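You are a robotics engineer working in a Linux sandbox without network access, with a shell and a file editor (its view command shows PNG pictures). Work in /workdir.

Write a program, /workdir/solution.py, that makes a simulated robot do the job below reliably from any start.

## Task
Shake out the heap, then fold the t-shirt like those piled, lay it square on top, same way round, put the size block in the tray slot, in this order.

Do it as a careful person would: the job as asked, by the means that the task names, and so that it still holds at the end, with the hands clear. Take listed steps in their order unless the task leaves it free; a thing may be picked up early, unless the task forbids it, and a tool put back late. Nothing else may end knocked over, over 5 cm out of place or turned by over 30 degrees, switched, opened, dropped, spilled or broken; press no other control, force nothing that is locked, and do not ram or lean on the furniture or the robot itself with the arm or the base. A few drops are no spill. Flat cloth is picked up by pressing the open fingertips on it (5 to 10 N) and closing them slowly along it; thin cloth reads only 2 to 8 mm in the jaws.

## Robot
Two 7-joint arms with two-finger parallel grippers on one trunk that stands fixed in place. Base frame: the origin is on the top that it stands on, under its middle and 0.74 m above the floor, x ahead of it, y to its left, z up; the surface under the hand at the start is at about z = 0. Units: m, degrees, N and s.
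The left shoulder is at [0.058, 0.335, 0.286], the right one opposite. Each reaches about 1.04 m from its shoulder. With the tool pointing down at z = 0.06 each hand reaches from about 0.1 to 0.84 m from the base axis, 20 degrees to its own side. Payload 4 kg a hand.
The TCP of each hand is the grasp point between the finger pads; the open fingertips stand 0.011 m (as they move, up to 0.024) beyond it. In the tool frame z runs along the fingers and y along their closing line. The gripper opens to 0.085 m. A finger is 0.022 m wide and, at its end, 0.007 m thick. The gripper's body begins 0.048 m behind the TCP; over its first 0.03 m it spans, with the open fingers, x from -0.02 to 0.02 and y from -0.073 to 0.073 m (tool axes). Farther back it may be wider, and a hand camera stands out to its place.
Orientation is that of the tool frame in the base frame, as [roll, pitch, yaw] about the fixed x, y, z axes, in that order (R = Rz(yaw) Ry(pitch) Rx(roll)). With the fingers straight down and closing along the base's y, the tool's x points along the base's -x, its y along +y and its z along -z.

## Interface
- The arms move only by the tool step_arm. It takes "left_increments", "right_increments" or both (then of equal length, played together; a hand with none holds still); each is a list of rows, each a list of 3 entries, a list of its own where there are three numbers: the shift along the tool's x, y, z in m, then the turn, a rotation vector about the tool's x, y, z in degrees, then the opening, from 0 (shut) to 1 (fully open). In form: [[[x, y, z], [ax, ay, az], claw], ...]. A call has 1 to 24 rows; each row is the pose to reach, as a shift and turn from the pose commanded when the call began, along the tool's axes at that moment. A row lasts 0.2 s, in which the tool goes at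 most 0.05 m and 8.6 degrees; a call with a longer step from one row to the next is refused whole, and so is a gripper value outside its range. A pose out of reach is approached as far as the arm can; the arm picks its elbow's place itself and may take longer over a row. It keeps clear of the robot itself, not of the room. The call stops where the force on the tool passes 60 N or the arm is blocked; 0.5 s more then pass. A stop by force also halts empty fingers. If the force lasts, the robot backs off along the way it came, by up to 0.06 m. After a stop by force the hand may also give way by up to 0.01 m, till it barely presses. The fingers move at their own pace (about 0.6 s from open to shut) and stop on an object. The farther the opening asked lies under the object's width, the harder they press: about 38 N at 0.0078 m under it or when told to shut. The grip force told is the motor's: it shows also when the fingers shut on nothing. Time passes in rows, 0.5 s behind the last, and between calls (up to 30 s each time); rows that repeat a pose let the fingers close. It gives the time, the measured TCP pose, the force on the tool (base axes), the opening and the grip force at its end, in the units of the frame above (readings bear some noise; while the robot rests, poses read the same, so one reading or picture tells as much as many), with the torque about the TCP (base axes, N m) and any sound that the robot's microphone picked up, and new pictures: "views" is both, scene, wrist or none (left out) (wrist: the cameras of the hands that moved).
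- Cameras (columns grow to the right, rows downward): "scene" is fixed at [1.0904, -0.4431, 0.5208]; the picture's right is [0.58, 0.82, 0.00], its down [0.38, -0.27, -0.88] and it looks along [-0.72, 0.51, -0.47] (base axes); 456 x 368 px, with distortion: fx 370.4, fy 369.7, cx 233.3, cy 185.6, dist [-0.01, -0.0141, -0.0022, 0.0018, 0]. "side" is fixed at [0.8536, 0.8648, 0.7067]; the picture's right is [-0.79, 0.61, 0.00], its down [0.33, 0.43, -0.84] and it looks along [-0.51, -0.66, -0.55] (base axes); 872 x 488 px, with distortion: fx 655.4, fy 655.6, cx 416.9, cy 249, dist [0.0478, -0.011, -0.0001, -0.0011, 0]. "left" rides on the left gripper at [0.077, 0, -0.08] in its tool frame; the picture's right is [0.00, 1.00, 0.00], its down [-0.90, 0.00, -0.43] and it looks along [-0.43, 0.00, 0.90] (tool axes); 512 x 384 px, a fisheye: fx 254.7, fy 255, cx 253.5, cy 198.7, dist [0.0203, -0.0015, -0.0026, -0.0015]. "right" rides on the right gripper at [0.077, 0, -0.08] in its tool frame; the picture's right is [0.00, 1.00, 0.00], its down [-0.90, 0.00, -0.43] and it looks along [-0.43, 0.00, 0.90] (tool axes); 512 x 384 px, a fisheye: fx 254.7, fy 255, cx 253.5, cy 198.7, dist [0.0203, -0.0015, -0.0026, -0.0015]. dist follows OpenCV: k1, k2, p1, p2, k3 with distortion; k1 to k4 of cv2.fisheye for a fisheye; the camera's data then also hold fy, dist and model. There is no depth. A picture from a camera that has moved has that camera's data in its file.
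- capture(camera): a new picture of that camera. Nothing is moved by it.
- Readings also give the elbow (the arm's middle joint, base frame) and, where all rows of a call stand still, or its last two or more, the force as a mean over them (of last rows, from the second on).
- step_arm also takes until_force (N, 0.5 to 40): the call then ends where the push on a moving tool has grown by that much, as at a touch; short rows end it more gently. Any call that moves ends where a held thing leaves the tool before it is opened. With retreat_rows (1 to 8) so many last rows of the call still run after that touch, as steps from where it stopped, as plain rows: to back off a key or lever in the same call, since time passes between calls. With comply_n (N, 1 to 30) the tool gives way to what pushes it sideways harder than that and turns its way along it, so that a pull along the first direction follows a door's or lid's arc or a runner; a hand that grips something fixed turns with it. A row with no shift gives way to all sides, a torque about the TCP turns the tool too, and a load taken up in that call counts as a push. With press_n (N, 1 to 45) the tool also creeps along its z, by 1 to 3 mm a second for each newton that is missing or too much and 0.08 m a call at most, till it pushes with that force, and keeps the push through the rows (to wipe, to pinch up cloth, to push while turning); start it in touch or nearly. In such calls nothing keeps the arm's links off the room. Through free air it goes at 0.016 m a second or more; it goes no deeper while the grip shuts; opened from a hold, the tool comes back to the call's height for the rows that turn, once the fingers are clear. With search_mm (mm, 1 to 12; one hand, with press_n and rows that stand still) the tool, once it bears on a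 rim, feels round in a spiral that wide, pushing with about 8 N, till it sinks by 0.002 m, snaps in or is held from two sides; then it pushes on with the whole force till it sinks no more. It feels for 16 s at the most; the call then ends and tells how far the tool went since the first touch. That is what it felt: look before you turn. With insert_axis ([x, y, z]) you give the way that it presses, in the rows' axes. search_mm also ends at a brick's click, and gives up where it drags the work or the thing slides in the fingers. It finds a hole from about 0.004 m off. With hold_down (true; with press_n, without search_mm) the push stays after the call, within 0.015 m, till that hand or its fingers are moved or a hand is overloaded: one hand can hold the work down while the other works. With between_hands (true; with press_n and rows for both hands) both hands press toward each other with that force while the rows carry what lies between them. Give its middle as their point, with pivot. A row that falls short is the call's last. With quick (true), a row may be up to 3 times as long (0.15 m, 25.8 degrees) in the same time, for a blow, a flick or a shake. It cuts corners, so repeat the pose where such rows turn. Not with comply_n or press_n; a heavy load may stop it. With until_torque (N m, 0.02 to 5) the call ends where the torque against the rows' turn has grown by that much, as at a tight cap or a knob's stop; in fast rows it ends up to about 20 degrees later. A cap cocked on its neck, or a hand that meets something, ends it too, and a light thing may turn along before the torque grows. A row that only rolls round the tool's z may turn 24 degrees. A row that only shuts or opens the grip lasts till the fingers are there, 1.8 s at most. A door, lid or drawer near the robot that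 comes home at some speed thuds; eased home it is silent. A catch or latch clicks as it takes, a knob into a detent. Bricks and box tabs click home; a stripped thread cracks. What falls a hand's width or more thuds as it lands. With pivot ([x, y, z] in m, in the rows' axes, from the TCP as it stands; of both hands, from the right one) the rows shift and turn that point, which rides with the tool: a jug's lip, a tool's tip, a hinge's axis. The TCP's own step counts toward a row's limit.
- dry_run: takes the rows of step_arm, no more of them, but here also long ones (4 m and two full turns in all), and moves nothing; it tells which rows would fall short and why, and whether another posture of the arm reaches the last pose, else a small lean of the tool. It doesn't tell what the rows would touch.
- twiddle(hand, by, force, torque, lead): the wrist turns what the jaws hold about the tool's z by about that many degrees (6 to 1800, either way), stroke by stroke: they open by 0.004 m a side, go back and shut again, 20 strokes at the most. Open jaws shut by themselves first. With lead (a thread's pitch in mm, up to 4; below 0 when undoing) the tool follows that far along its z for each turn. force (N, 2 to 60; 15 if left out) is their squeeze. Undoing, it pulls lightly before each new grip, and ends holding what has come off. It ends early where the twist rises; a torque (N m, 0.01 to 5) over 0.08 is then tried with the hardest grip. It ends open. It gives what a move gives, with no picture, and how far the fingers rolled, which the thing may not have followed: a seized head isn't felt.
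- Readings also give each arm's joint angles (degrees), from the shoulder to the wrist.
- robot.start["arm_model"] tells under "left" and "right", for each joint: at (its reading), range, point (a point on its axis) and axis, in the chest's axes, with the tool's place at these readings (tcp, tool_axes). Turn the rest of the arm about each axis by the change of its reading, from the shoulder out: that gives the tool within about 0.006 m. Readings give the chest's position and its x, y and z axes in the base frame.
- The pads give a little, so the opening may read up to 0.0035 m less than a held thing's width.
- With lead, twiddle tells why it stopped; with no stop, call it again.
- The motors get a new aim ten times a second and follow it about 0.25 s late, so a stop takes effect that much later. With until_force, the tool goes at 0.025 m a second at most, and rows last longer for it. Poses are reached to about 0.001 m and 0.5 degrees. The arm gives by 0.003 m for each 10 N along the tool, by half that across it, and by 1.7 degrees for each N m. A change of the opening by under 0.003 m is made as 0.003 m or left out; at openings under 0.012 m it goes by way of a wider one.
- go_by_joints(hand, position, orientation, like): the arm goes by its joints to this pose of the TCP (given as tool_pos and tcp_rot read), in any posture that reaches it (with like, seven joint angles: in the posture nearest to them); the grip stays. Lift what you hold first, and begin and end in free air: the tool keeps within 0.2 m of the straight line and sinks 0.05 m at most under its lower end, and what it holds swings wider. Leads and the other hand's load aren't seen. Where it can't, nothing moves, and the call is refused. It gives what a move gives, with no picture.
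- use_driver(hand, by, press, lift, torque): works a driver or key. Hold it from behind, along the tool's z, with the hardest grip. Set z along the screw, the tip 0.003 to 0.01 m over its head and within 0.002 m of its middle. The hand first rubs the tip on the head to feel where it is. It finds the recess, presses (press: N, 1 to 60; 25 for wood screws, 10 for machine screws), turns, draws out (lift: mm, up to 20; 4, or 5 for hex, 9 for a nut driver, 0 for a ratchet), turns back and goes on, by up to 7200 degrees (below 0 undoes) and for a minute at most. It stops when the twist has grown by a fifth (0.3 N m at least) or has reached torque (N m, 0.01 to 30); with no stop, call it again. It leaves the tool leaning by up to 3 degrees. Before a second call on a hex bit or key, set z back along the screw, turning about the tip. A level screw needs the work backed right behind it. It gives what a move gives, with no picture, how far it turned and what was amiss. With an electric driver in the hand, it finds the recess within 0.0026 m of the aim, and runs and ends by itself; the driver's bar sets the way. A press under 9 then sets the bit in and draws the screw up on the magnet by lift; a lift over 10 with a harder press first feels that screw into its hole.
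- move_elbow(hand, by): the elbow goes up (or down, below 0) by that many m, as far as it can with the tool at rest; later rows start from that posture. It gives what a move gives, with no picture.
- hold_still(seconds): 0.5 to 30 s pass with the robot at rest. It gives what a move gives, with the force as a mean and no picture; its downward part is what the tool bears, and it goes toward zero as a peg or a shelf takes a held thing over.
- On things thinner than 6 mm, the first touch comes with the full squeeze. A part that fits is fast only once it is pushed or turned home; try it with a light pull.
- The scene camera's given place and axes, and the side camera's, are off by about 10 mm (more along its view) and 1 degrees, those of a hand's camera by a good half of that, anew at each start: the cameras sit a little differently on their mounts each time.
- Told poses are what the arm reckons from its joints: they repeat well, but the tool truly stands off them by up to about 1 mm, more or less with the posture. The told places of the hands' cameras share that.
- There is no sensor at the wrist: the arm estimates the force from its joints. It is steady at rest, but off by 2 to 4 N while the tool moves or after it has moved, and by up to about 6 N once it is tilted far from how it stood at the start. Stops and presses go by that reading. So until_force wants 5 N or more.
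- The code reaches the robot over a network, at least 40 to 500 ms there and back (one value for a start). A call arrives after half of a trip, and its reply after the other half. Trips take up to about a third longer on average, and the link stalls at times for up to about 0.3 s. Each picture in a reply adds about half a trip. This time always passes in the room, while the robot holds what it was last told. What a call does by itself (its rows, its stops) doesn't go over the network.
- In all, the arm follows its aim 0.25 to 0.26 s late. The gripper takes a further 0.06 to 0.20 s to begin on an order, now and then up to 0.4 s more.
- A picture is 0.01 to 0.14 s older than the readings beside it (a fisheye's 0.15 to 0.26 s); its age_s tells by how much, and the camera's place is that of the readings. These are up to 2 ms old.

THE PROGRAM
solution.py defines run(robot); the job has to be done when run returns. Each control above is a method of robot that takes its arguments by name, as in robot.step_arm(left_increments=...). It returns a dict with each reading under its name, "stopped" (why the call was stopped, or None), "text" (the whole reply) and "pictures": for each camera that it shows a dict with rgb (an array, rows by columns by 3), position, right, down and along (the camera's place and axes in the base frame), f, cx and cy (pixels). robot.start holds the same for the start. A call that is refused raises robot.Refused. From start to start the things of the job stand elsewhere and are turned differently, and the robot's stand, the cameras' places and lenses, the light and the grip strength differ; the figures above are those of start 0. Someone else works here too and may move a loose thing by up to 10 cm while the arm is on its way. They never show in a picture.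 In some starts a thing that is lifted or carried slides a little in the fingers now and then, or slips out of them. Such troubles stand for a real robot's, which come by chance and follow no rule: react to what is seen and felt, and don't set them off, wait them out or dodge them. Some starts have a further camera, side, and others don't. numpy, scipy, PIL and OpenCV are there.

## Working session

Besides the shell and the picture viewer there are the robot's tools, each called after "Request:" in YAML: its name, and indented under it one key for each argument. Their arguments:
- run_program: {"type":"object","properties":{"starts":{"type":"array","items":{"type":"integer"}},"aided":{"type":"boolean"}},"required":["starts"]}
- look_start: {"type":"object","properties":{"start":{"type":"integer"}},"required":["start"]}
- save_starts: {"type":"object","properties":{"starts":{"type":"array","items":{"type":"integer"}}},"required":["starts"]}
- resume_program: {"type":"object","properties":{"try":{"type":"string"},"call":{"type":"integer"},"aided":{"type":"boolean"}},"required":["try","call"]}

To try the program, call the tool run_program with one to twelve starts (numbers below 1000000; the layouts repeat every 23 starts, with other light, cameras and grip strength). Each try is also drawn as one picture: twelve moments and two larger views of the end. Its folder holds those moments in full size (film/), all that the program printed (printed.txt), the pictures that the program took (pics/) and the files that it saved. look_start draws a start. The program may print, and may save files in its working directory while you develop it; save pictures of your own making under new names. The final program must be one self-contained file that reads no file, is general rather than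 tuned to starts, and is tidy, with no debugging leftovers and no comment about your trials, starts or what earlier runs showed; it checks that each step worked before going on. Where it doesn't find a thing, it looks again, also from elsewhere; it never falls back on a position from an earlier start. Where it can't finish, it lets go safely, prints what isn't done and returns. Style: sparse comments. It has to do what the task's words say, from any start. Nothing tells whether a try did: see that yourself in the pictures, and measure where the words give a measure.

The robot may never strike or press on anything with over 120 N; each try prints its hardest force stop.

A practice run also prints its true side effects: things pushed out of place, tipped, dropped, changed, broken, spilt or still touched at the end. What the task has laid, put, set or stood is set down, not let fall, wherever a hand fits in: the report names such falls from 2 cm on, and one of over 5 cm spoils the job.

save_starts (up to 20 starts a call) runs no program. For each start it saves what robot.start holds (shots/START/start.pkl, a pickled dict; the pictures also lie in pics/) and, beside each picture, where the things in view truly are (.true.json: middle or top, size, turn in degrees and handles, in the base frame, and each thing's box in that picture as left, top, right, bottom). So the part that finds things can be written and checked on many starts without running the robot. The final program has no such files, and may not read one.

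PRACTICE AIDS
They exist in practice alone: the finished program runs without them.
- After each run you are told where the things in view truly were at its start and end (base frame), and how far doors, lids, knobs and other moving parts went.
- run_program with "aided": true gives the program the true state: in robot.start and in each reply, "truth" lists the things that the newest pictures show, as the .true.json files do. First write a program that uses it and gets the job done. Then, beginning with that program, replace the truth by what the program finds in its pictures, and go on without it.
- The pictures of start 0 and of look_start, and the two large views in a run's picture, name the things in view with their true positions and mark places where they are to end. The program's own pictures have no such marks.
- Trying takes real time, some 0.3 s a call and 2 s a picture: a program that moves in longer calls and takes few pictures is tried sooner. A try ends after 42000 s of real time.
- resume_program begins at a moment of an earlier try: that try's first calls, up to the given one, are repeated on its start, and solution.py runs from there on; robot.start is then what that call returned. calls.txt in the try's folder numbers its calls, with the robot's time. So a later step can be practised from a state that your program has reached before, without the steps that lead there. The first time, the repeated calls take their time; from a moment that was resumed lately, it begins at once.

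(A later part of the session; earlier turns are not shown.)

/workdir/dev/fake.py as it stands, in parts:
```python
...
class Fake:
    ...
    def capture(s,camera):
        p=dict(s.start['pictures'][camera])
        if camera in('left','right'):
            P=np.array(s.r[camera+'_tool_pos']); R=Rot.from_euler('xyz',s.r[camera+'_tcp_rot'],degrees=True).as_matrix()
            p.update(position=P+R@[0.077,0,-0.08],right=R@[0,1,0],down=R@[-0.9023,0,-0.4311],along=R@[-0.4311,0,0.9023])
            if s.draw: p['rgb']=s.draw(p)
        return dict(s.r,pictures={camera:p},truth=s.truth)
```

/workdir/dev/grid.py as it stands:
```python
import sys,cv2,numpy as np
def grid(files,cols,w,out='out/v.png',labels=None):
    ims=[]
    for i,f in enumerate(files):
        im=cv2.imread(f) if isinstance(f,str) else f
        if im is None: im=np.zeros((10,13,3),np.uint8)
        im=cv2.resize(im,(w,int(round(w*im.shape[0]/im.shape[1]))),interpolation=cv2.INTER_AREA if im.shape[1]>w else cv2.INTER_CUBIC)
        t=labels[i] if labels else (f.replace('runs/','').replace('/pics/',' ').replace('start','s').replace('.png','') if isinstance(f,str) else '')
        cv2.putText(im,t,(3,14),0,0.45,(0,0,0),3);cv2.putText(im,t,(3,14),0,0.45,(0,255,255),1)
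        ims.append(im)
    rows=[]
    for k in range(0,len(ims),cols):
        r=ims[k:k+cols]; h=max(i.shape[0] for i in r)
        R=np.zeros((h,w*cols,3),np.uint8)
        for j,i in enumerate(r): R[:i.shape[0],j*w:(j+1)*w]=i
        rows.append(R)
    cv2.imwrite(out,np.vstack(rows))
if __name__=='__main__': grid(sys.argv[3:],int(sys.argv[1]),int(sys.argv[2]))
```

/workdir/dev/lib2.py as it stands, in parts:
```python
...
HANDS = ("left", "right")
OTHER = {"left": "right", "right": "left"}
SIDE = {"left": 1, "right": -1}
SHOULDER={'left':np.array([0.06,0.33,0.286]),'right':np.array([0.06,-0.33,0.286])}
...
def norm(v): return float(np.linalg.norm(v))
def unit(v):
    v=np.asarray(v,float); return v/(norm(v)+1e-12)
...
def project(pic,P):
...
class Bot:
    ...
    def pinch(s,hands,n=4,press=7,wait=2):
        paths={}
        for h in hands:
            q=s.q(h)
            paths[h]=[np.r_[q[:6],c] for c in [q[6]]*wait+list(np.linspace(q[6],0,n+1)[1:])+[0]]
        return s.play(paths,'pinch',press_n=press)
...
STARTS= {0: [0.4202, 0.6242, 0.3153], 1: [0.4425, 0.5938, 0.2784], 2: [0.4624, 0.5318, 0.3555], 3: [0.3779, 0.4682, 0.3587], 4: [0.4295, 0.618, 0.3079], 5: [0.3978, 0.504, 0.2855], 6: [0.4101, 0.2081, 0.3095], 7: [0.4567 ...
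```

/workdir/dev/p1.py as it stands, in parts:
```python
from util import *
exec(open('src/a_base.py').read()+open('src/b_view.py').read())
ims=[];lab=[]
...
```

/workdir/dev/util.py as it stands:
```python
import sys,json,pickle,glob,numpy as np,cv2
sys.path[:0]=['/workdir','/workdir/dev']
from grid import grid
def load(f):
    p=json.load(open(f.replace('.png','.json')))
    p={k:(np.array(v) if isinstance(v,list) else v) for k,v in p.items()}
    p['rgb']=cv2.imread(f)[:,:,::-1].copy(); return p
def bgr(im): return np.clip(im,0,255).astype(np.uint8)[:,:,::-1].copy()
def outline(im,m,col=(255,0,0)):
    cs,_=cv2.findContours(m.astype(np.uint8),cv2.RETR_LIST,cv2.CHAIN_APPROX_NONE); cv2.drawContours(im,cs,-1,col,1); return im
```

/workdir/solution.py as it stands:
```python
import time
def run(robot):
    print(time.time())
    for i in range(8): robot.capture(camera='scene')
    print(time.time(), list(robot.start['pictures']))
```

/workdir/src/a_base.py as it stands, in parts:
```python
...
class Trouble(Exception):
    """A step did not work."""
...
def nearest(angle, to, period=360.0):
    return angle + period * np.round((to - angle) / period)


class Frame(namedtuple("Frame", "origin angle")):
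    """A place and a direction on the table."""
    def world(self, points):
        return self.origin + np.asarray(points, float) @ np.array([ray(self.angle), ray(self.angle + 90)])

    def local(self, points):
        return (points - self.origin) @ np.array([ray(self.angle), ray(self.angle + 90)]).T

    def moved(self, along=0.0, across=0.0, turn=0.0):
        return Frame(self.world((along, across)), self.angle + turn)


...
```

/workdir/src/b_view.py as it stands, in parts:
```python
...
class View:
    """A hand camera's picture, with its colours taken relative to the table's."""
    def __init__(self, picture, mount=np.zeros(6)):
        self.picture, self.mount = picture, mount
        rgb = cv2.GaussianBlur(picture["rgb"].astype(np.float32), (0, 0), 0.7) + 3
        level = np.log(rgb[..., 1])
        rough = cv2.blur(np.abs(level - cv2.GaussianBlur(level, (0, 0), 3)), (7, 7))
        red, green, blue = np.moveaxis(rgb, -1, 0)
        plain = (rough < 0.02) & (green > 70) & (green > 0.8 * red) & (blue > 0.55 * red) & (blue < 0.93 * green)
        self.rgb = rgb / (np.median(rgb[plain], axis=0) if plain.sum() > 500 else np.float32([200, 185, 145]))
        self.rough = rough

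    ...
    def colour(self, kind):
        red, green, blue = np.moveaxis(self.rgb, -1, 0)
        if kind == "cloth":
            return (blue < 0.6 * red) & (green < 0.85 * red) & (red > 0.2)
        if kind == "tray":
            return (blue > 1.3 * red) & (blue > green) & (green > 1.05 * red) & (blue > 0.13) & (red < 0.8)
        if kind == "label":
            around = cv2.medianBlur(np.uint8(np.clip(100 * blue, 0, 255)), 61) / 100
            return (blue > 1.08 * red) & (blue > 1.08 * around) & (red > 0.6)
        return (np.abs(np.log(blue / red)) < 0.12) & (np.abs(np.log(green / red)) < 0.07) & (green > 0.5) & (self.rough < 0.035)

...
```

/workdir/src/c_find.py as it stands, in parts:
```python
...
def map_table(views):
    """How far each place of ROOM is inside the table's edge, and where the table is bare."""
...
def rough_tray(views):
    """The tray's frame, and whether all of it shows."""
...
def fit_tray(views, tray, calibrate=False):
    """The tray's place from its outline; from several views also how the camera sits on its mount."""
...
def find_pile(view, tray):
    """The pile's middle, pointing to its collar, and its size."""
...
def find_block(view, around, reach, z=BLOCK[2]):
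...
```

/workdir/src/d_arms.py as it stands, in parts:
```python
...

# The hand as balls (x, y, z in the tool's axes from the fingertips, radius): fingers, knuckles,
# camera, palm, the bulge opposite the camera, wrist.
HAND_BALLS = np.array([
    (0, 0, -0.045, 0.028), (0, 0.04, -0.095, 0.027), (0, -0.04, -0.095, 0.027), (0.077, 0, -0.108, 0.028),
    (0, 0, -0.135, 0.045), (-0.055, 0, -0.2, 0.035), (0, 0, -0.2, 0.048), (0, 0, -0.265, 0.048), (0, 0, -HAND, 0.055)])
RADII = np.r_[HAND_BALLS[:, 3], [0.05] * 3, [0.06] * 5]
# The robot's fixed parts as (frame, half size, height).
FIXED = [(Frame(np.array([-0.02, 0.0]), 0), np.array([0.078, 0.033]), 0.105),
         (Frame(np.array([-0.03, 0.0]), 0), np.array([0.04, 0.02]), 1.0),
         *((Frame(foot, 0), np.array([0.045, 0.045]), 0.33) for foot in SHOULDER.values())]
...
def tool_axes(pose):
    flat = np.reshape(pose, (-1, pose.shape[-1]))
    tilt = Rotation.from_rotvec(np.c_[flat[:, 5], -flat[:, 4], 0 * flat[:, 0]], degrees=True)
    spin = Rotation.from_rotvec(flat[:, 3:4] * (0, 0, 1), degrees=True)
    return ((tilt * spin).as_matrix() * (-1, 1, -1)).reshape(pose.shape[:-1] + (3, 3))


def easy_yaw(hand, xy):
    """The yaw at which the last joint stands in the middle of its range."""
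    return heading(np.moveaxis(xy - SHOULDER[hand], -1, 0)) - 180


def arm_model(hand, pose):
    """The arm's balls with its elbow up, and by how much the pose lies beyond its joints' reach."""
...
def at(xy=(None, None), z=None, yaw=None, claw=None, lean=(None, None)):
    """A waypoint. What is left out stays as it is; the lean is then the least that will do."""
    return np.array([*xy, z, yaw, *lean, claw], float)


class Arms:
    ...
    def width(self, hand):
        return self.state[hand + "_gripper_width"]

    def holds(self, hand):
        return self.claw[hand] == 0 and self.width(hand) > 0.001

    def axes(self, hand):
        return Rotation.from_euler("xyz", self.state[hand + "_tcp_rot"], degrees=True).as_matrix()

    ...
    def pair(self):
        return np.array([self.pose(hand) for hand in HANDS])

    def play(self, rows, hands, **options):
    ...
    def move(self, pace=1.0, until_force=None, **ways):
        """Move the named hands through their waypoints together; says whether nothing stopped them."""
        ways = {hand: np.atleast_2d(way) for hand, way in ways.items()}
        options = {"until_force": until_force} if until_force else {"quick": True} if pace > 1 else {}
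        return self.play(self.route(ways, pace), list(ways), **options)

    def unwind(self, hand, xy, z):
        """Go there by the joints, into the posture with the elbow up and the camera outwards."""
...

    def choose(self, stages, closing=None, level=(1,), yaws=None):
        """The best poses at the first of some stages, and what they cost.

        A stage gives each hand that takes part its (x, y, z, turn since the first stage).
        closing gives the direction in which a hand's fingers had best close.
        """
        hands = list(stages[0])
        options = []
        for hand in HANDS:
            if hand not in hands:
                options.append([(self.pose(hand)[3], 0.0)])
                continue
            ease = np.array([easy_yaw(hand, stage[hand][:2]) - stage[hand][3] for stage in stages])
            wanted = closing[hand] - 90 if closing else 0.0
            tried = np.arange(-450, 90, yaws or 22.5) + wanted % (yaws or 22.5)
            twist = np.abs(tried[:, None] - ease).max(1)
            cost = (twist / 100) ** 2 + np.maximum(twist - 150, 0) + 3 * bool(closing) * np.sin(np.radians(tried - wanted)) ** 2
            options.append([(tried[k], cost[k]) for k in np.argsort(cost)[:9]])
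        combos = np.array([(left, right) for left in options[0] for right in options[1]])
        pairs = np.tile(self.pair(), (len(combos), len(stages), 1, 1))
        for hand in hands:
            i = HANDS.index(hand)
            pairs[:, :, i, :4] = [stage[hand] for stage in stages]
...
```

```bash
cd /workdir; python - <<'E'
s=open('src/b_view.py').read()
a=s.index('            around = cv2.medianBlur'); b=s.index('        return (np.abs(np.log(blue')
s=s[:a]+"            return (blue > 1.055 * green) & (blue > 0.8) & (red > 0.68 * blue)\n"+s[b:]
s=s.replace("(blue < 0.93 * green)","(blue < 0.96 * green)")
open('src/b_view.py','w').write(s)
E
cat > src/e_cell.py <<'E'

# ---------------------------------------------------------------- looking round

class Cell:
    """What is known about the table, and the looks that find it out. The right camera does the fine work."""

    def __init__(self, robot):
        self.robot, self.arms = robot, Arms(robot)
        self.mount = {hand: np.zeros(6) for hand in HANDS}
        self.table = self.bare = self.tray = self.pile = self.pile_size = self.block = None

    def snap(self, hand):
        return View(self.robot.capture(camera=hand)["pictures"][hand], self.mount[hand])

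    def viewpoint(self, hand, xy, distance, turn=0.0):
        """The most upright pose that has this place in the clear middle of the hand's picture."""
        outwards = unit(xy - SHOULDER[hand])
        poses = np.array([[0, 0, 0, easy_yaw(hand, xy) + turn, *(lean * outwards), 1] for lean in range(-40, 50, 2)], float)
        poses[:, :3] = np.r_[xy, 0] - tool_axes(poses) @ (0.077 - 0.13 * distance, 0, distance - 0.104)
        cost = norm(poses[:, 4:6]) + 5000 * arm_model(hand, poses)[1].sum(1)
        return poses[cost.argmin()]

    def rest(self, hand):
        """A pose that is out of the way."""
        return at((0.36, 0.68 if hand == "left" else -0.42), 0.36, -150 if hand == "left" else -190, 1)

    def look(self, hand, xy, distance, turn=0.0):
        """Look at a place; the other hand makes way unless it holds something."""
        ways = {hand: [self.viewpoint(hand, np.asarray(xy), distance, turn), at()]}
        if not self.arms.holds(OTHER[hand]):
            ways[OTHER[hand]] = [self.rest(OTHER[hand])]
        low = [h for h in ways if self.arms.pose(h)[2] < 0.13]
        for h in ways if low else ():
            ways[h].insert(0, at(z=0.15) if h in low else at())
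        self.arms.move(2.3, **ways)
        return self.snap(hand)

    def survey(self):
        views = []
        for hand in HANDS:
            self.arms.unwind(hand, (0.5, 0.42 if hand == "left" else -0.3), 0.4)
        for x, yaw in ((0.5, -180), (0.33, -135), (0.58, -225)):
            self.arms.move(2.3, left=[at((x, 0.42), 0.4, -360 - yaw), at()], right=[at((x, -0.25), 0.4, yaw), at()])
            views += [self.snap(hand) for hand in HANDS]
            table, (tray, _) = map_table(views), rough_tray(views)
            if len(views) > 2 and table and tray:
                break
        else:
            raise Trouble("the table with the tray was not found")
        views += self.calibrate(tray)
        self.table, self.bare = map_table(views)
        self.block = next(filter(None, (find_block(view, self.tray.origin, 0.5) for view in views[::-1])), None)
        self.look_at_pile()

    def calibrate(self, tray):
        """Look at the tray with the wrist turned three ways, to learn how the camera is mounted."""
        for distance in (0.46, 0.55, 0.42):
            views = [self.look("right", tray.origin, distance)]
            seen, whole = rough_tray(views)
            tray = seen or tray
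            if whole:
                views += [self.look("right", tray.origin, 0.36, turn) for turn in (-85, 85)]
                self.tray = fit_tray(views, tray, calibrate=True)
                if self.tray:
                    self.mount["right"] = views[0].mount
                    return views
        raise Trouble("the tray could not be measured")

    def look_at_pile(self):
        for distance, turn in ((0.42, 0), (0.55, 40), (0.55, -40)):
            view = self.look("right", self.tray.origin, distance, turn)
            tray, whole = rough_tray([view])
            tray = fit_tray([view], tray) if whole else None
            found = tray and find_pile(view, tray)
            if found:
                self.pile, self.pile_size = found
                slot_is_ahead = tray.local(self.pile.origin)[0] < 0
                self.tray = tray.moved(turn=0 if slot_is_ahead else 180)
                return view
            self.tray = rough_tray([view])[0] or self.tray
        raise Trouble("the pile was not found")

    def refresh_tray(self, view):
        tray = fit_tray([view], self.tray)
        self.tray = tray or self.tray
        return tray

E
cat > src/h_block.py <<'E'

# ---------------------------------------------------------------- the size block

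class BlockWork:
    GRIP_Z = 0.0105  # the fingertips stay above the slot's rim

    def __init__(self, cell):
        self.cell, self.arms = cell, cell.arms

    def slot(self):
        return self.cell.tray.moved(SLOT_OFFSET, turn=90)

    def find(self):
        cell = self.cell
        places = [(cell.block.origin, 0.3, 0)] if cell.block else []
        places += [(cell.tray.world((-0.2, 0)), 0.45, turn) for turn in (0, 70)]
        places += [(cell.tray.origin, 0.5, -60), (np.array([0.42, 0.1]), 0.5, 0), (np.array([0.25, -0.1]), 0.45, -70)]
        for xy, distance, turn in places:
            cell.block = find_block(cell.look("right", xy, distance, turn), xy, distance)
            if cell.block:
                return cell.block
        raise Trouble("the size block was not found")

    def grip_pose(self, block):
        """The pose for gripping the block across, from which the slot can be reached too."""
        slot, best = self.slot(), []
        for shift in (0.0, 0.015, -0.015):
            for half_turn in (0, 180):
                turn = nearest(slot.angle - block.angle, 0, 180)
                turn -= half_turn * np.sign(turn)
                stages = [{"right": np.r_[block.world((shift, 0)), self.GRIP_Z, 0]},
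                          {"right": np.r_[slot.world((shift, 0)), self.GRIP_Z, turn]}]
                poses, cost = self.arms.choose(stages, {"right": block.angle + 90}, yaws=180)
                best.append((cost + 60 * abs(shift), poses["right"], turn))
        _, pose, turn = min(best, key=lambda option: option[0])
        pose[2] += 0.011 * np.sin(np.radians(norm(pose[4:6])))
        pose[6] = 0.62
        return pose, turn

    def pick_up(self, block):
        """Gives the gripping pose, the block's frame at that moment and the turn to the slot."""
        for _ in range(3):
            pose, turn = self.grip_pose(block)
            above = back_off(pose, 0.06)
            self.arms.move(2, right=[at(above[:2], 0.16, above[3], above[6], above[4:6]), above, at()])
            seen = find_block(self.cell.snap("right"), block.origin, 0.17)
            if not seen:
                return None
            still = norm(seen.origin - block.origin) < 0.008 and abs(nearest(seen.angle - block.angle, 0, 180)) < 6
            block = self.cell.block = seen
            if still:
                pose, turn = self.grip_pose(block)
                if not self.arms.move(right=[back_off(pose, 0.03)]) or not self.arms.move(right=pose, until_force=10):
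                    return None
                self.arms.move(right=[at(claw=0.2), at()])
                return (self.arms.pose("right"), block, turn) if self.gripped() else None
        return None

    def gripped(self):
        return abs(self.arms.width("right") - BLOCK[1]) < 0.006

    def in_hand(self, view, depth):
        """The carried block's frame, its underside being this far under the fingertips."""
        pose = self.arms.pose("right")
        return find_block(view, pose[:2], 0.09, pose[2] - depth + BLOCK[2])

    def set_down(self, grip, block, turn):
        """Lower the block into the slot; says whether it went down to the slot's floor."""
        cell, arms = self.cell, self.arms
        held = Frame(grip[:2], grip[3])
        offset, lean = held.local(block.origin) * (1, 0), Frame(np.zeros(2), grip[3]).local(grip[4:6])

        def over_slot(height, along=0.0, across=0.0):
            slot = self.slot().moved(along, across)
            hand = Frame(np.zeros(2), nearest(slot.angle, grip[3] + turn, 180))
            return at(slot.origin - hand.world(offset), grip[2] + SLOT_Z + height, hand.angle, None, hand.world(lean))

        arms.move(right=[back_off(grip, 0.04), at(z=0.15, lean=grip[4:6]), over_slot(0.14), at()])
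        for across in (0.0, 0.003, -0.003, 0.0):
            if not self.gripped():
                return False
            view = cell.snap("right")
            if not cell.refresh_tray(view):
                return False
            seen, pose = self.in_hand(view, grip[2]), arms.pose("right")
            if seen:
                offset = Frame(pose[:2], pose[3]).local(seen.origin) * (1, 0)
            arms.move(right=[over_slot(0.1, 0, across), over_slot(0.02, 0, across)])
            arms.move(0.25, right=over_slot(-0.003, 0, across), until_force=6)
            if arms.pose("right")[2] < grip[2] + SLOT_Z + 0.005:
                return True
            arms.move(right=[over_slot(0.14), at()])
        return False

    def let_go(self):
        pose = self.arms.pose("right")
        self.arms.move(right=[at(claw=0.52), at()])
        self.arms.move(right=[at(z=pose[2] + 0.04, lean=pose[4:6]), at(z=0.16, lean=pose[4:6])])

    def is_home(self):
        slot = self.slot()
        view = self.cell.look("right", slot.origin, 0.3)
        self.cell.refresh_tray(view)
        block = find_block(view, slot.origin, 0.2, BLOCK[2] + SLOT_Z)
        self.cell.block = block or self.cell.block
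        corners = block and self.slot().local(block.world(BLOCK[:2] / 2 * [(1, 1), (1, -1), (-1, 1), (-1, -1)]))
        return bool(block) and (np.abs(corners) < (0.057, 0.024)).all()

    def run(self):
        cell = self.cell
        self.arms.boxes = FIXED + [(cell.pile, cell.pile_size / 2, PILE_Z + 0.03)]
        for _ in range(5):
            held = self.pick_up(self.find())
            if held and not self.set_down(*held) and self.gripped():
                grip = held[0]
                self.arms.move(right=[at(grip[:2], 0.15, grip[3], None, grip[4:6]), back_off(grip, 0.02)])
                self.arms.move(0.25, right=grip, until_force=6)
            self.let_go()
            if held and self.is_home():
                return
            cell.look_at_pile()
        raise Trouble("the size block is not in the slot")

E
cat >> src/d_arms.py <<'E'

def back_off(pose, distance):
    """The pose drawn back along the fingers."""
    return np.r_[pose[:3] - distance * tool_axes(pose)[:, 2], pose[3:]]

E
cat > src/z_dev.py <<'E'

# ======== practice harness ========
import time as _time, pickle as _pickle, sys as _sys, traceback as _tb
np.set_printoptions(precision=3, suppress=True, linewidth=200)
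class Spy:
    def __init__(s, robot):
        s.robot=robot; s.start=robot.start; s.Refused=robot.Refused; s.r=robot.start
        s.f=open('log.txt','w'); s.n=0; s.t0=_time.time(); s.shots=[]; s.truth=robot.start.get('truth'); s.arms=None
    def who(s):
        f=_sys._getframe(2); names=[]
        while f and len(names)<3:
            if f.f_code.co_name not in('play','move','snap','<lambda>','<listcomp>','<genexpr>','call','run','main'): names.append(f.f_code.co_name)
            f=f.f_back
        return '<'.join(names[:2])
    def log(s,*a): print('[%d|%.1f|%.0f]'%(s.n,s.r['t'],_time.time()-s.t0),*a,file=s.f,flush=True)
    def __getattr__(s,name):
        def call(**kw):
            tag=s.who(); r=getattr(s.robot,name)(**kw); s.n+=1
            if name=='dry_run': return r
            if r.get('truth') is not None and r.get('pictures'): s.truth=r['truth']
            if 't' in r: s.r=r
            if name=='capture':
                c=kw['camera']; s.shots.append(dict(tag=tag,cam=c,pic=r['pictures'][c],truth=s.truth,n=s.n,pair=s.arms.pair() if s.arms else None)); s.log('capture',c,tag,'#%d'%(len(s.shots)-1))
                return r
            rows=max(len(kw.get(h+'_increments',())) for h in HANDS)
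            s.log(name if name!='step_arm' else '',tag,'(%d)'%rows,{k:v for k,v in kw.items() if k in('quick','press_n','until_force')} or '',(r['stopped'] or '')[:150],[l[:200] for l in r['text'].split('\n') if ':' not in l[:24] and 'allow a turn' not in l and not l.startswith('stopped')] or '')
            if s.arms:
                s.arms.state=r
                for h in HANDS:
                    if h+'_increments' in kw or kw.get('hand')==h:
                        print('      ',h[0],np.round(s.arms.pose(h),3).tolist(),'F',r[h+'_ft_force'],'w',r[h+'_gripper_width'],'j',np.round(r[h+'_joint angles']).astype(int).tolist(),file=s.f,flush=True)
            return r
        return call
    def dump(s): _pickle.dump(s.shots,open('shots.pkl','wb'))
    def thing(s,name):
        for T in [x['truth'] for x in s.shots[::-1]]+[s.start.get('truth')]:
            for x in T or ():
                if x['name']==name: return x
def which(robot):
    p=robot.start['left_tool_pos']
    return min(STARTS,key=lambda k:np.abs(np.array(STARTS[k])-p).sum())
E
grep '^STARTS' dev/lib2.py >> src/z_dev.py
cat > src/x1.py <<'E'
def run(robot):
    k=which(robot); spy=Spy(robot); cell=Cell(spy); A=spy.arms=cell.arms
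    try:
        cell.survey(); spy.log('tray',cell.tray,'pile',cell.pile,cell.pile_size,'block',cell.block,'mount',cell.mount['right']*1000)
        _pickle.dump((cell.table,cell.bare,tuple(cell.tray),tuple(cell.pile)),open('maps.pkl','wb'))
        if k in (6,12,13):
            for yl,yr in {6:((-90,-270),(-270,-90),(-180,-180)),12:((-90,-90),(-135,-225),(-135,-135)),13:((-225,-135),(-180,-270),(-180,-90))}[k]:
                A.move(2,left=at((0.45,0.12),0.2,yl,0.5),right=at((0.45,-0.12),0.2,yr,0.5))
                rows={h+'_increments':[[(A.axes(h).T@[0,-SIDE[h]*0.004*i,0]).tolist(),[0,0,0],0.5] for i in range(1,25)] for h in HANDS}
                spy.log('DRY',yl,yr,robot.dry_run(**rows)['text'][:700])
                if k==6: spy.capture(camera='side'); spy.capture(camera='scene')
        BlockWork(cell).run(); print('done')
    except Exception:
        spy.log(_tb.format_exc()); print('EXC')
    spy.dump()
E
cat > mk.sh <<'E'
#!/bin/bash
cd /workdir; cat src/[a-i]_*.py src/z_dev.py src/$1.py > solution.py
E
chmod +x mk.sh; ./mk.sh x1; python -c "import solution"; python -m pyflakes solution.py 2>/dev/null | head
```

```text
(no output)
```

Request:
run_program:
  starts: [6,9]
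  aided: true

```text
start 6: the program ran to its end; ended at 118 s after 78 calls; force stops 0; side effects: none; picture: runs/008_start6/film.png
truly, at the start (base frame, m): orange club t-shirt middle [0.316, 0.339, 0.034], its own corners (two of the hem, then the upper outer ends) [[0.322, 0.27, 0.002], [0.318, 0.326, 0.001], [0.408, 0.375, 0.001], [0.239, 0.273, 0.005]], the middle of its top edge [0.314, 0.431, 0.002], 21% lying open; size block middle [0.304, -0.356, 0.011], turned 121.0 degrees; tray slot top [0.683, -0.419, 0.004], turned 89.0 degrees; folded orange club t-shirt middle [0.52, -0.414, 0.035], turned 91.0 degrees; folded orange club t-shirt middle [0.526, -0.42, 0.014], turned 88.0 degrees; shirt tray middle [0.55, -0.417, 0.007], turned 89.0 degrees
truly, at the end (base frame, m): orange club t-shirt middle [0.316, 0.339, 0.034], its own corners (two of the hem, then the upper outer ends) [[0.322, 0.27, 0.002], [0.318, 0.326, 0.001], [0.408, 0.375, 0.001], [0.239, 0.273, 0.005]], the middle of its top edge [0.314, 0.431, 0.002], 21% lying open; size block middle [0.309, -0.364, 0.011], turned 120.0 degrees; tray slot top [0.683, -0.419, 0.004], turned 89.0 degrees; folded orange club t-shirt middle [0.52, -0.414, 0.035], turned 91.0 degrees; folded orange club t-shirt middle [0.526, -0.42, 0.014], turned 88.0 degrees; shirt tray middle [0.55, -0.417, 0.007], turned 89.0 degrees; green cloth middle [0.277, -0.6, 0.021], its own corners [[0.242, -0.516, 0.023], [0.369, -0.556, 0.003], [0.309, -0.576, 0.043], [0.184, -0.587, 0.001]], 30% lying open
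EXC

start 9: the program ran to its end; ended at 102 s after 66 calls; force stops 0; side effects: none; picture: runs/008_start9/film.png
truly, at the start (base frame, m): orange club t-shirt middle [0.56, 0.573, 0.034], its own corners (two of the hem, then the upper outer ends) [[0.519, 0.517, 0.002], [0.553, 0.561, 0.001], [0.653, 0.539, 0.001], [0.459, 0.574, 0.005]], the middle of its top edge [0.619, 0.643, 0.002], 21% lying open; size block middle [0.087, -0.055, 0.011], turned 45.0 degrees; tray slot top [0.371, -0.261, 0.004], turned 50.0 degrees; folded orange club t-shirt middle [0.247, -0.154, 0.035], turned 52.0 degrees; folded orange club t-shirt middle [0.249, -0.163, 0.014], turned 49.0 degrees; shirt tray middle [0.268, -0.176, 0.007], turned 50.0 degrees
truly, at the end (base frame, m): orange club t-shirt middle [0.56, 0.573, 0.034], its own corners (two of the hem, then the upper outer ends) [[0.519, 0.517, 0.002], [0.553, 0.561, 0.001], [0.653, 0.539, 0.001], [0.459, 0.574, 0.005]], the middle of its top edge [0.619, 0.643, 0.002], 21% lying open; size block middle [0.095, -0.046, 0.011], turned 45.0 degrees; tray slot top [0.371, -0.261, 0.004], turned 50.0 degrees; folded orange club t-shirt middle [0.247, -0.154, 0.035], turned 52.0 degrees; folded orange club t-shirt middle [0.249, -0.163, 0.014], turned 49.0 degrees; shirt tray middle [0.268, -0.176, 0.007], turned 50.0 degrees; green cloth middle [-0.051, -0.161, 0.021], its own corners [[-0.017, -0.076, 0.023], [0.044, -0.194, 0.003], [-0.012, -0.166, 0.043], [-0.108, -0.086, 0.001]], 30% lying open
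EXC
```

```bash
cd /workdir; sed -n 1,75p runs/008_start6/log.txt | cut -c1-330; tail -5 runs/008_start6/log.txt; grep -n -A14 "pick_up" runs/008_start9/log.txt | head -30 | cut -c1-250
```

```text
[1|7.2|33] go_by_joints unwind<survey (0)   
       l [0.5, 0.42, 0.4, -179.8, -0.1, -0.0, 1.0] F [0.2, 1.2, 0.0] w 0.0851 j [-12, 19, 0, 61, 0, 99, 12]
[2|15.7|65] go_by_joints unwind<survey (0)   
       r [0.5, -0.3, 0.399, -179.9, -0.0, 0.1, 1.0] F [1.3, -1.1, 0.6] w 0.0851 j [3, 18, -1, 63, 0, 99, -4]
[3|16.9|70]  survey<<module> (2) {'quick': True}  
       l [0.5, 0.42, 0.4, -180.3, -0.1, 0.001, 1.0] F [0.3, 1.0, 0.5] w 0.0851 j [-12, 19, 0, 61, 0, 99, 12]
       r [0.499, -0.25, 0.401, -180.0, 0.2, -0.2, 1.0] F [-0.1, -2.3, 1.1] w 0.0851 j [9, 19, -2, 62, 1, 99, -11]
[4|16.9|73] capture left survey<<module> #0
[5|16.9|76] capture right survey<<module> #1
[6|19.7|85]  survey<<module> (4) {'quick': True}  
       l [0.33, 0.42, 0.399, -224.899, 0.354, -0.07, 1.0] F [0.0, -0.7, 0.1] w 0.0851 j [-20, -4, -1, 89, 0, 95, 64]
       r [0.33, -0.25, 0.4, -135.0, -0.141, -0.141, 1.0] F [1.1, -1.0, 0.4] w 0.0851 j [7, -4, -9, 89, 0, 95, 30]
[7|19.7|88] capture left survey<<module> #2
[8|19.7|92] capture right survey<<module> #3
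[9|23.0|102]  look<calibrate (6) {'quick': True}  
       l [0.36, 0.68, 0.361, -149.7, -0.274, 0.072, 1.0] F [-1.4, -0.6, 0.0] w 0.0851 j [-37, 21, 19, 68, -6, 93, 25]
       r [0.536, -0.41, 0.355, -189.5, -0.066, 0.214, 1.0] F [-0.3, -0.6, 1.8] w 0.0851 j [-4, 24, 10, 63, -4, 93, 4]
[10|23.0|105] capture right look<calibrate #4
[11|25.6|114]  look<calibrate (6) {'quick': True}  
       l [0.36, 0.68, 0.361, -150.3, -0.236, 0.211, 1.0] F [-1.7, -0.6, 0.0] w 0.0851 j [-37, 20, 19, 68, -6, 93, 25]
       r [0.557, -0.387, 0.257, -275.2, 0.208, 0.081, 1.0] F [1.3, -3.1, 0.6] w 0.0851 j [32, 45, 81, 77, -45, 93, -52]
[12|25.6|116] capture right look<calibrate #5
[13|29.2|129]  look<calibrate (11) {'quick': True}  
       l [0.36, 0.68, 0.36, -149.801, 0.374, -0.245, 1.0] F [-1.2, -0.2, -0.1] w 0.0851 j [-38, 21, 19, 68, -7, 93, 25]
       r [0.547, -0.447, 0.256, -104.8, -0.168, 0.148, 1.0] F [0.7, -0.4, 0.7] w 0.0851 j [-45, 41, -63, 74, 36, 86, 61]
[14|29.2|133] capture right look<calibrate #6
[15|32.5|147]  look<look_at_pile (6) {'quick': True}  
       l [0.36, 0.68, 0.36, -150.3, -0.075, -0.273, 1.0] F [-1.3, -0.4, 0.3] w 0.0851 j [-38, 21, 19, 67, -7, 93, 26]
       r [0.528, -0.412, 0.316, -190.3, 0.081, -0.116, 1.0] F [0.4, -1.9, 0.6] w 0.0851 j [-5, 22, 9, 72, -3, 85, 3]
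[16|32.5|149] capture right look<look_at_pile #7
[16|32.5|150] tray Frame(origin=array([ 0.55 , -0.417]), angle=np.float64(359.1499873866179)) pile Frame(origin=array([ 0.526, -0.414]), angle=180.89517372846603) [0.22  0.178] block Frame(origin=array([ 0.302, -0.354]), angle=120.96372604370117) mount [-0.252  4.557 -4.37  -5.311  1.94   1.46 ]
[17|37.2|168]  <module><_run_code (7) {'quick': True}  
       l [0.452, 0.122, 0.198, -90.0, -0.1, 0.2, 0.5] F [-0.5, 0.0, 1.9] w 0.0422 j [57, 27, 43, 95, -19, 66, -99]
       r [0.449, -0.12, 0.199, -269.7, 0.101, -0.099, 0.5] F [1.7, -3.1, 1.7] w 0.0422 j [74, 41, 79, 96, -41, 78, -78]
[17|37.2|171] DRY -90 -270 every row is in reach
[18|37.2|174] capture side <module><_run_code #8
[19|37.2|176] capture scene <module><_run_code #9
[20|42.3|192]  <module><_run_code (12) {'quick': True}  
       l [0.449, 0.12, 0.199, -269.9, -0.1, -0.0, 0.5] F [-0.6, 0.1, 0.8] w 0.0422 j [-9, 36, -62, 93, 33, 71, 32]
       r [0.45, -0.12, 0.2, -90.101, -0.3, -0.199, 0.5] F [2.6, -1.8, 2.5] w 0.0426 j [-7, 34, -56, 92, 29, 70, 35]
[20|42.3|194] DRY -270 -90 every row is in reach
[21|42.3|197] capture side <module><_run_code #10
[22|42.3|199] capture scene <module><_run_code #11
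[23|45.3|208]  <module><_run_code (6) {'quick': True}  
       l [0.45, 0.119, 0.2, -180.0, 0.2, 0.0, 0.5] F [-0.1, 1.4, 1.0] w 0.0422 j [35, 22, 9, 94, -4, 63, -25]
       r [0.45, -0.12, 0.201, -180.1, -0.0, -0.0, 0.5] F [0.8, -1.7, 0.9] w 0.0426 j [39, 23, 15, 94, -6, 64, -22]
[23|45.3|210] DRY -180 -180 every row is in reach
[24|45.3|212] capture side <module><_run_code #12
[25|45.3|214] capture scene <module><_run_code #13
[26|48.6|224]  look<find (7) {'quick': True}  
       l [0.36, 0.68, 0.361, -150.0, 0.087, 0.05, 1.0] F [-1.2, 0.4, 0.0] w 0.0847 j [-26, 22, 39, 68, -14, 94, 32]
       r [0.265, -0.35, 0.194, -185.7, 0.02, 0.199, 1.0] F [1.7, -0.5, 0.9] w 0.0851 j [23, -9, 25, 132, 4, 56, -6]
[27|48.6|227] capture right look<find #14
[28|51.3|236]  pick_up<<module> (5) {'quick': True}  
       r [0.306, -0.354, 0.072, -149.497, -2.448, -1.558, 0.62] F [2.7, -0.8, 0.7] w 0.0532 j [22, 18, 32, 138, -16, 29, 53]
[29|51.3|239] capture right pick_up<<module> #15
[30|52.8|243]  pick_up<<module> (1)   
       r [0.304, -0.356, 0.041, -149.497, -2.448, -1.558, 0.62] F [2.4, -2.3, 2.0] w 0.0532 j [16, 24, 26, 140, -22, 22, 60]
[31|54.8|251]  pick_up<<module> (1) {'until_force': 10} stopped in row 1 (right hand): the force on the tool changed by as much as was asked; the commanded pose now lies on the row's line, as far along as t 
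       r [0.302, -0.356, 0.019, -150.0, -2.771, -1.6, 0.62] F [0.1, -2.9, 1.7] w 0.0532 j [11, 28, 20, 141, -26, 16, 62]
[32|56.2|256]  let_go<<module> (2)   
       r [0.303, -0.356, 0.021, -150.0, -2.598, -1.5, 0.52] F [0.9, -0.9, 6.4] w 0.0441 j [11, 28, 20, 141, -26, 17, 62]
[33|57.7|262]  let_go<<module> (4)   
       r [0.303, -0.357, 0.158, -150.003, -2.821, -1.513, 0.52] F [0.4, -1.5, -0.6] w 0.0441 j [30, 4, 37, 130, -1, 50, 37]
[34|59.6|269]  look<look_at_pile (4) {'quick': True}  
       l [0.36, 0.679, 0.36, -150.0, 0.037, 0.137, 1.0] F [-1.5, 0.2, -0.4] w 0.0847 j [-26, 22, 39, 68, -14, 94, 32]
       r [0.529, -0.412, 0.315, -189.599, -0.329, -0.147, 1.0] F [2.9, -1.5, 0.9] w 0.0851 j [17, 26, 45, 73, -18, 88, 16]
[35|59.6|271] capture right look<look_at_pile #16
[36|62.5|279]  look<find (4) {'quick': True}  
       l [0.36, 0.681, 0.36, -150.0, -0.05, 0.087, 1.0] F [-1.1, 0.3, -0.3] w 0.0847 j [-26, 22, 39, 68, -14, 94, 32]
       r [0.264, -0.35, 0.195, -186.5, 0.122, 0.187, 1.0] F [1.6, -0.3, 0.1] w 0.0851 j [39, -12, 38, 132, 8, 57, -12]
[37|62.5|282] capture right look<find #17
[38|65.6|292]  pick_up<<module> (5) {'quick': True}  
       r [0.307, -0.356, 0.071, -150.1, -2.341, -1.346, 0.62] F [1.2, -1.5, 1.5] w 0.0532 j [30, 20, 43, 138, -24, 31, 62]
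[39|65.6|294] capture right pick_up<<module> #18
    ~~~~~~~~~~~~~~~~~~~^^
  File "solution.py", line 739, in run
    raise Trouble("the size block is not in the slot")
<run_path>.Trouble: the size block is not in the slot

36:[19|36.9|175]  pick_up<<module> (11) {'quick': True}  
37-       r [0.087, -0.055, 0.071, -224.8, -0.993, 0.986, 0.62] F [0.0, 1.8, -0.8] w 0.0528 j [78, 18, -6, 135, 2, 26, -130]
38:[20|36.9|177] capture right pick_up<<module> #9
39:[21|37.9|182]  pick_up<<module> (1)   
40-       r [0.085, -0.055, 0.041, -225.298, -1.478, 1.351, 0.62] F [0.0, 0.8, -0.1] w 0.0528 j [79, 24, -5, 137, 1, 18, -130]
41:[22|39.8|192]  pick_up<<module> (1) {'until_force': 10} stopped in row 1 (right hand): the force on the tool changed by as much as was asked; the commanded pose now lies on the row's line, as far along as t 
42-       r [0.086, -0.053, 0.019, -224.7, -1.351, 1.336, 0.62] F [-1.0, -0.4, 1.5] w 0.0528 j [80, 28, -4, 138, 2, 12, -129]
43-[23|40.9|199]  let_go<<module> (2)   
44-       r [0.086, -0.054, 0.02, -224.8, -1.348, 1.339, 0.52] F [-1.3, -0.7, 4.5] w 0.0439 j [80, 28, -4, 138, 2, 13, -129]
45-[24|42.3|205]  let_go<<module> (4)   
46-       r [0.086, -0.055, 0.158, -224.802, -1.349, 1.48, 0.52] F [-0.8, 2.1, -0.3] w 0.0439 j [77, 5, -6, 128, -1, 46, -127]
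47-[25|44.9|215]  look<look_at_pile (6) {'quick': True}  
48-       l [0.36, 0.68, 0.36, -150.1, -0.236, 0.21, 1.0] F [-0.3, -1.4, -0.8] w 0.0852 j [-38, 20, 18, 68, -6, 93, 25]
49-       r [0.249, -0.188, 0.315, -143.1, -0.02, -0.14, 1.0] F [-0.9, 1.7, -0.5] w 0.0848 j [109, -22, 49, 111, 16, 84, -27]
50-[26|44.9|217] capture right look<look_at_pile #10
51-[27|46.9|227]  look<find (4) {'quick': True}  
52-       l [0.36, 0.68, 0.361, -150.1, 0.26, 0.15, 1.0] F [-0.6, -1.4, 0.5] w 0.0852 j [-39, 20, 18, 68, -6, 92, 25]
53-       r [0.081, -0.091, 0.197, -95.1, 0.217, 0.181, 1.0] F [0.0, 0.3, 0.5] w 0.0848 j [131, -6, 43, 128, 5, 56, -6]
54-[28|46.9|228] capture right look<find #11
55:[29|50.4|240]  pick_up<<module> (11) {'quick': True}  
56-       r [0.087, -0.055, 0.07, -225.195, -1.2, 0.641, 0.62] F [-0.5, 2.0, 2.1] w 0.0524 j [108, 20, 32, 136, -25, 29, -101]
57:[30|50.4|242] capture right pick_up<<module> #12
58:[31|51.5|246]  pick_up<<module> (1)   
59-       r [0.087, -0.053, 0.041, -225.7, -1.117, 1.145, 0.62] F [-0.3, 0.1, 1.8] w 0.0524 j [102, 25, 25, 138, -32, 22, -94]
60:[32|53.4|256]  pick_up<<module> (1) {'until_force': 10} stopped in row 1 (right hand): the force on the tool changed by as much as was asked; the commanded pose now lies on the row's line, as far along as t 
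61-       r [0.087, -0.053, 0.019, -225.6, -0.7, 0.714, 0.62] F [-0.2, 0.2, 2.2] w 0.0528 j [98, 29, 20, 138, -37, 17, -91]
62-[33|54.6|263]  let_go<<module> (2)   
63-       r [0.087, -0.052, 0.02, -225.599, -0.701, 0.573, 0.52] F [0.1, -0.2, 6.0] w 0.0449 j [99, 29, 20, 138, -36, 18, -91]
64-[34|56.0|269]  let_go<<module> (4)   
65-       r [0.086, -0.052, 0.158, -225.603, -0.695, 1.139, 0.52] F [-0.3, 1.4, -2.3] w 0.0444 j [121, 6, 41, 128, -7, 47, -121]
```

```bash
cd /workdir; sed -i 's/np.arange(-450, 90, yaws or 22.5)/np.arange(-540, 90, yaws or 22.5)/' src/d_arms.py; cat > dev/src.py <<'E'
from util import *
import lib2 as S
exec(''.join(open(f).read() for f in sorted(glob.glob('/workdir/src/[a-i]_*.py'))))
np.set_printoptions(precision=3,suppress=True,linewidth=200)
def shots(run): return pickle.load(open(glob.glob(f'/workdir/runs/{run}')[0]+'/shots.pkl','rb'))
E
cat > dev/v10.py <<'E'
from src import *
sh=shots('008_start6'); ims=[]
for i in (8,9,12,13):
    s=sh[i]; p=s['pic']; uv,_=S.project(p,[0.45,0,0.33]); z=1.8 if s['cam']=='side' else 3
    M=np.array([[z,0,400-uv[0]*z],[0,z,300-uv[1]*z]]); im=cv2.warpAffine(bgr(p['rgb']),M,(800,600),flags=cv2.INTER_CUBIC)
    for h,q in zip(HANDS,s['pair']):
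        B=arm_model(h,q)[0][:9]
        for b,r in zip(B,RADII):
            u,_=S.project(p,b); u=M@np.r_[u,1]; rr=z*r*p['f']/((b-p['position'])@p['along'])
            cv2.circle(im,tuple(u.astype(int).tolist()),int(rr),(0,255,0),1)
    ims.append(im)
grid(ims,2,800)
E
python dev/v10.py
```

```text
(no output)
```

View /workdir/out/v.png

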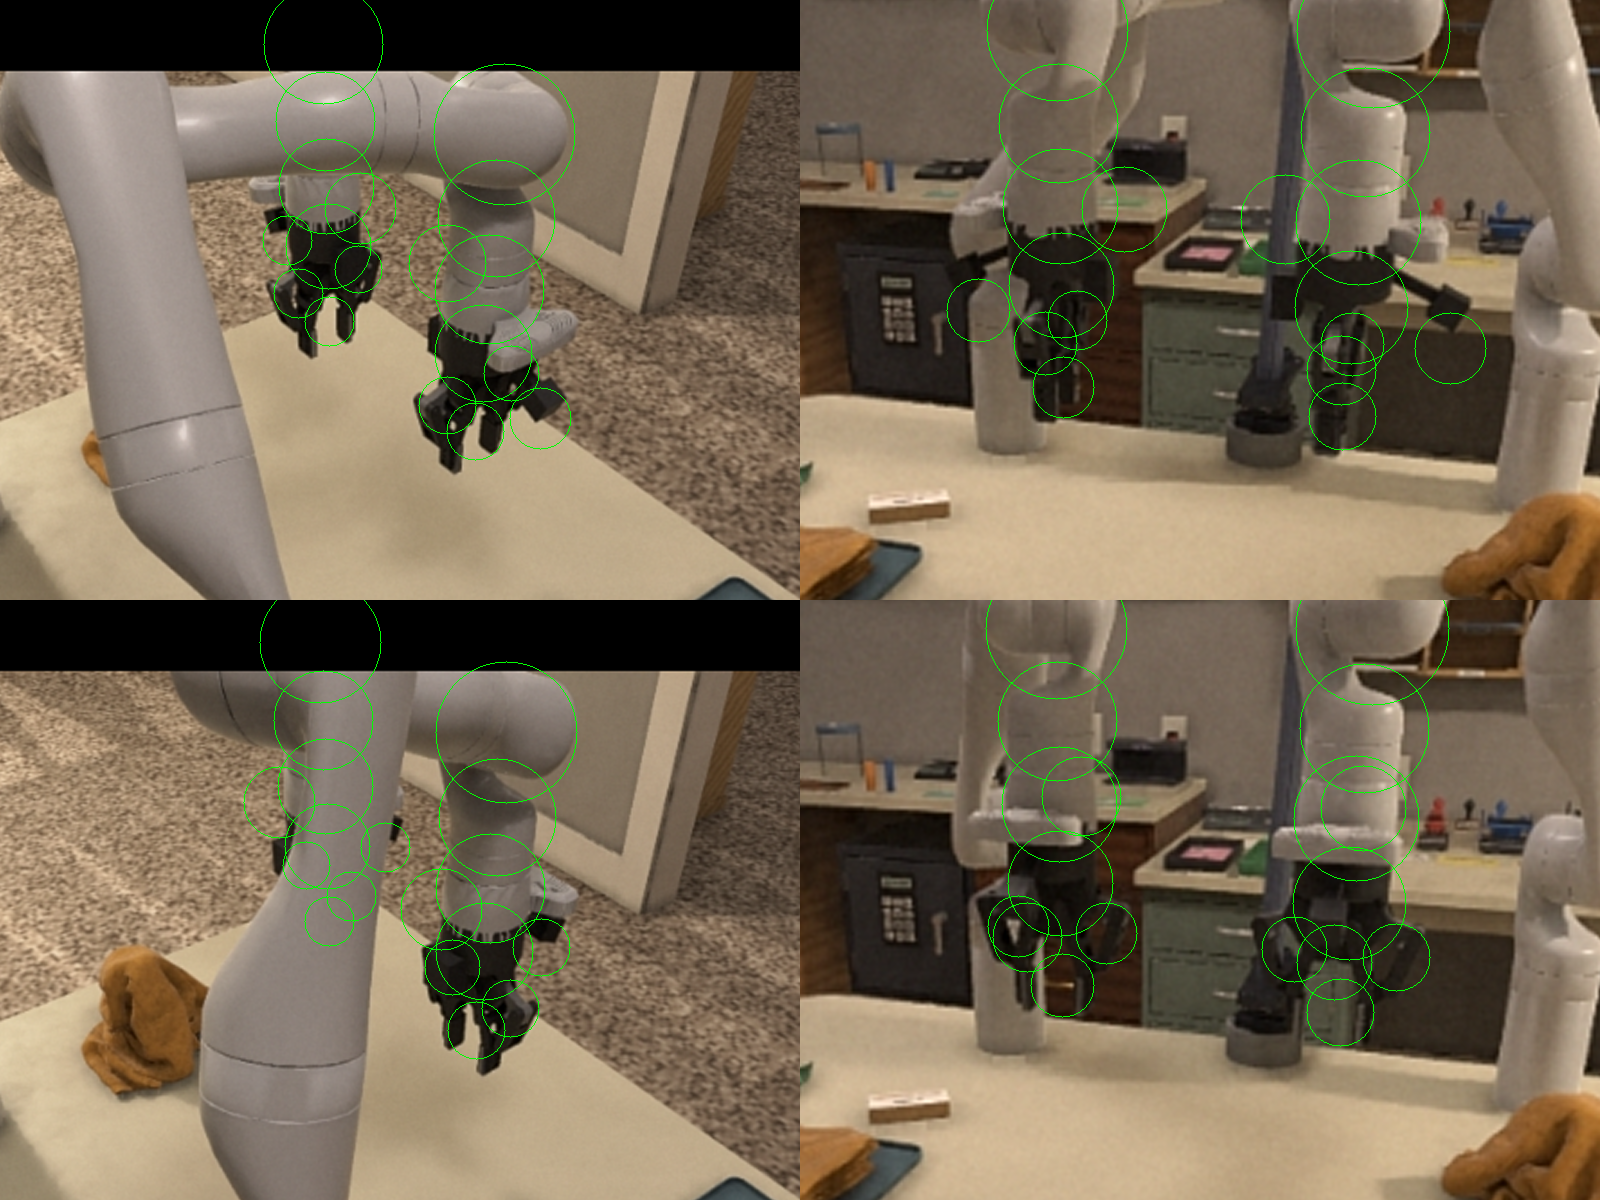

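```bash
cd /workdir; python - <<'E'
s=open('src/d_arms.py').read()
a=s.index('# The hand as balls'); b=s.index('RADII =')
s=s[:a]+'''# The hand as balls (x, y, z in the tool's axes from the fingertips, radius): fingers, knuckles,
# palm, camera, the bar above the camera, wrist.
HAND_BALLS = np.array([
    (0, 0, -0.045, 0.028), (0, 0.04, -0.095, 0.026), (0, -0.04, -0.095, 0.026), (0, 0, -0.14, 0.044),
    (0.078, 0, -0.12, 0.024), (0.058, 0.03, -0.178, 0.022), (0.058, -0.03, -0.178, 0.022),
    (0, 0, -0.2, 0.046), (0, 0, -0.265, 0.048), (0, 0, -HAND, 0.058)])
'''+s[b:]
a=s.index('    def choose(')
s=s[:a]+'''    def pinch(self, poses, thickness=0.004, opening=0.5):
        """Press the open fingertips on the cloth and close them along it; gives the hands that hold it."""
        ways = {}
        for hand, pose in poses.items():
            pose = np.r_[pose[:6], opening]
            start = back_off(pose, (thickness + 0.004) / -tool_axes(pose)[2, 2] + 0.011 * np.tan(np.radians(norm(pose[4:6]))))
            near = back_off(start, 0.03)
            ways[hand] = [at(near[:2], 0.12, near[3], opening, near[4:6]), near, start]
        self.move(2.3, **{hand: way[0] for hand, way in ways.items()})
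        self.move(**{hand: way[1:] for hand, way in ways.items()})
        rows = np.tile(self.pair(), (7, 1, 1))
        rows[:, :, 6] = opening * np.array([1, 1, 0.75, 0.5, 0.25, 0, 0])[:, None]
        self.play(rows, list(poses), press_n=7)
        return [hand for hand in poses if self.holds(hand)]

'''+s[a:]
open('src/d_arms.py','w').write(s)
E
cat > src/x1.py <<'E'
def run(robot):
    k=which(robot); spy=Spy(robot); cell=Cell(spy); A=spy.arms=cell.arms
    try:
        cell.survey(); spy.log('tray',cell.tray,'pile',cell.pile,cell.pile_size,'block',cell.block,'mount',cell.mount['right']*1000)
        _pickle.dump((cell.table,cell.bare,tuple(cell.tray),tuple(cell.pile)),open('maps.pkl','wb'))
        if k in (6,12,13,20):
            x=spy.thing('orange club t-shirt'); c=np.array(x['centre'][:2]); p=np.array(x['own_corners'][2][:2]); p=p+0.005*unit(c-p)
            L={6:25,12:35,13:45,20:35}[k]; out=unit(p-SHOULDER['left'])
            h='left' if k==20 else 'right'; out=unit(p-SHOULDER[h])
            if k==20: out=-out; L=20
            A.move(2,**{OTHER[h]:cell.rest(OTHER[h])})
            spy.log('held',A.pinch({h:at(p,0,easy_yaw(h,p),0.5,L*out)})); spy.capture(camera='side')
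            A.move(**{h:at(z=0.2,lean=L*out)}); spy.capture(camera='side'); spy.capture(camera=h)
        else:
            BlockWork(cell).run(); print('done')
    except Exception:
        spy.log(_tb.format_exc()); print('EXC')
    spy.dump()
E
./mk.sh x1; python -c "import solution"
```

```text
(no output)
```

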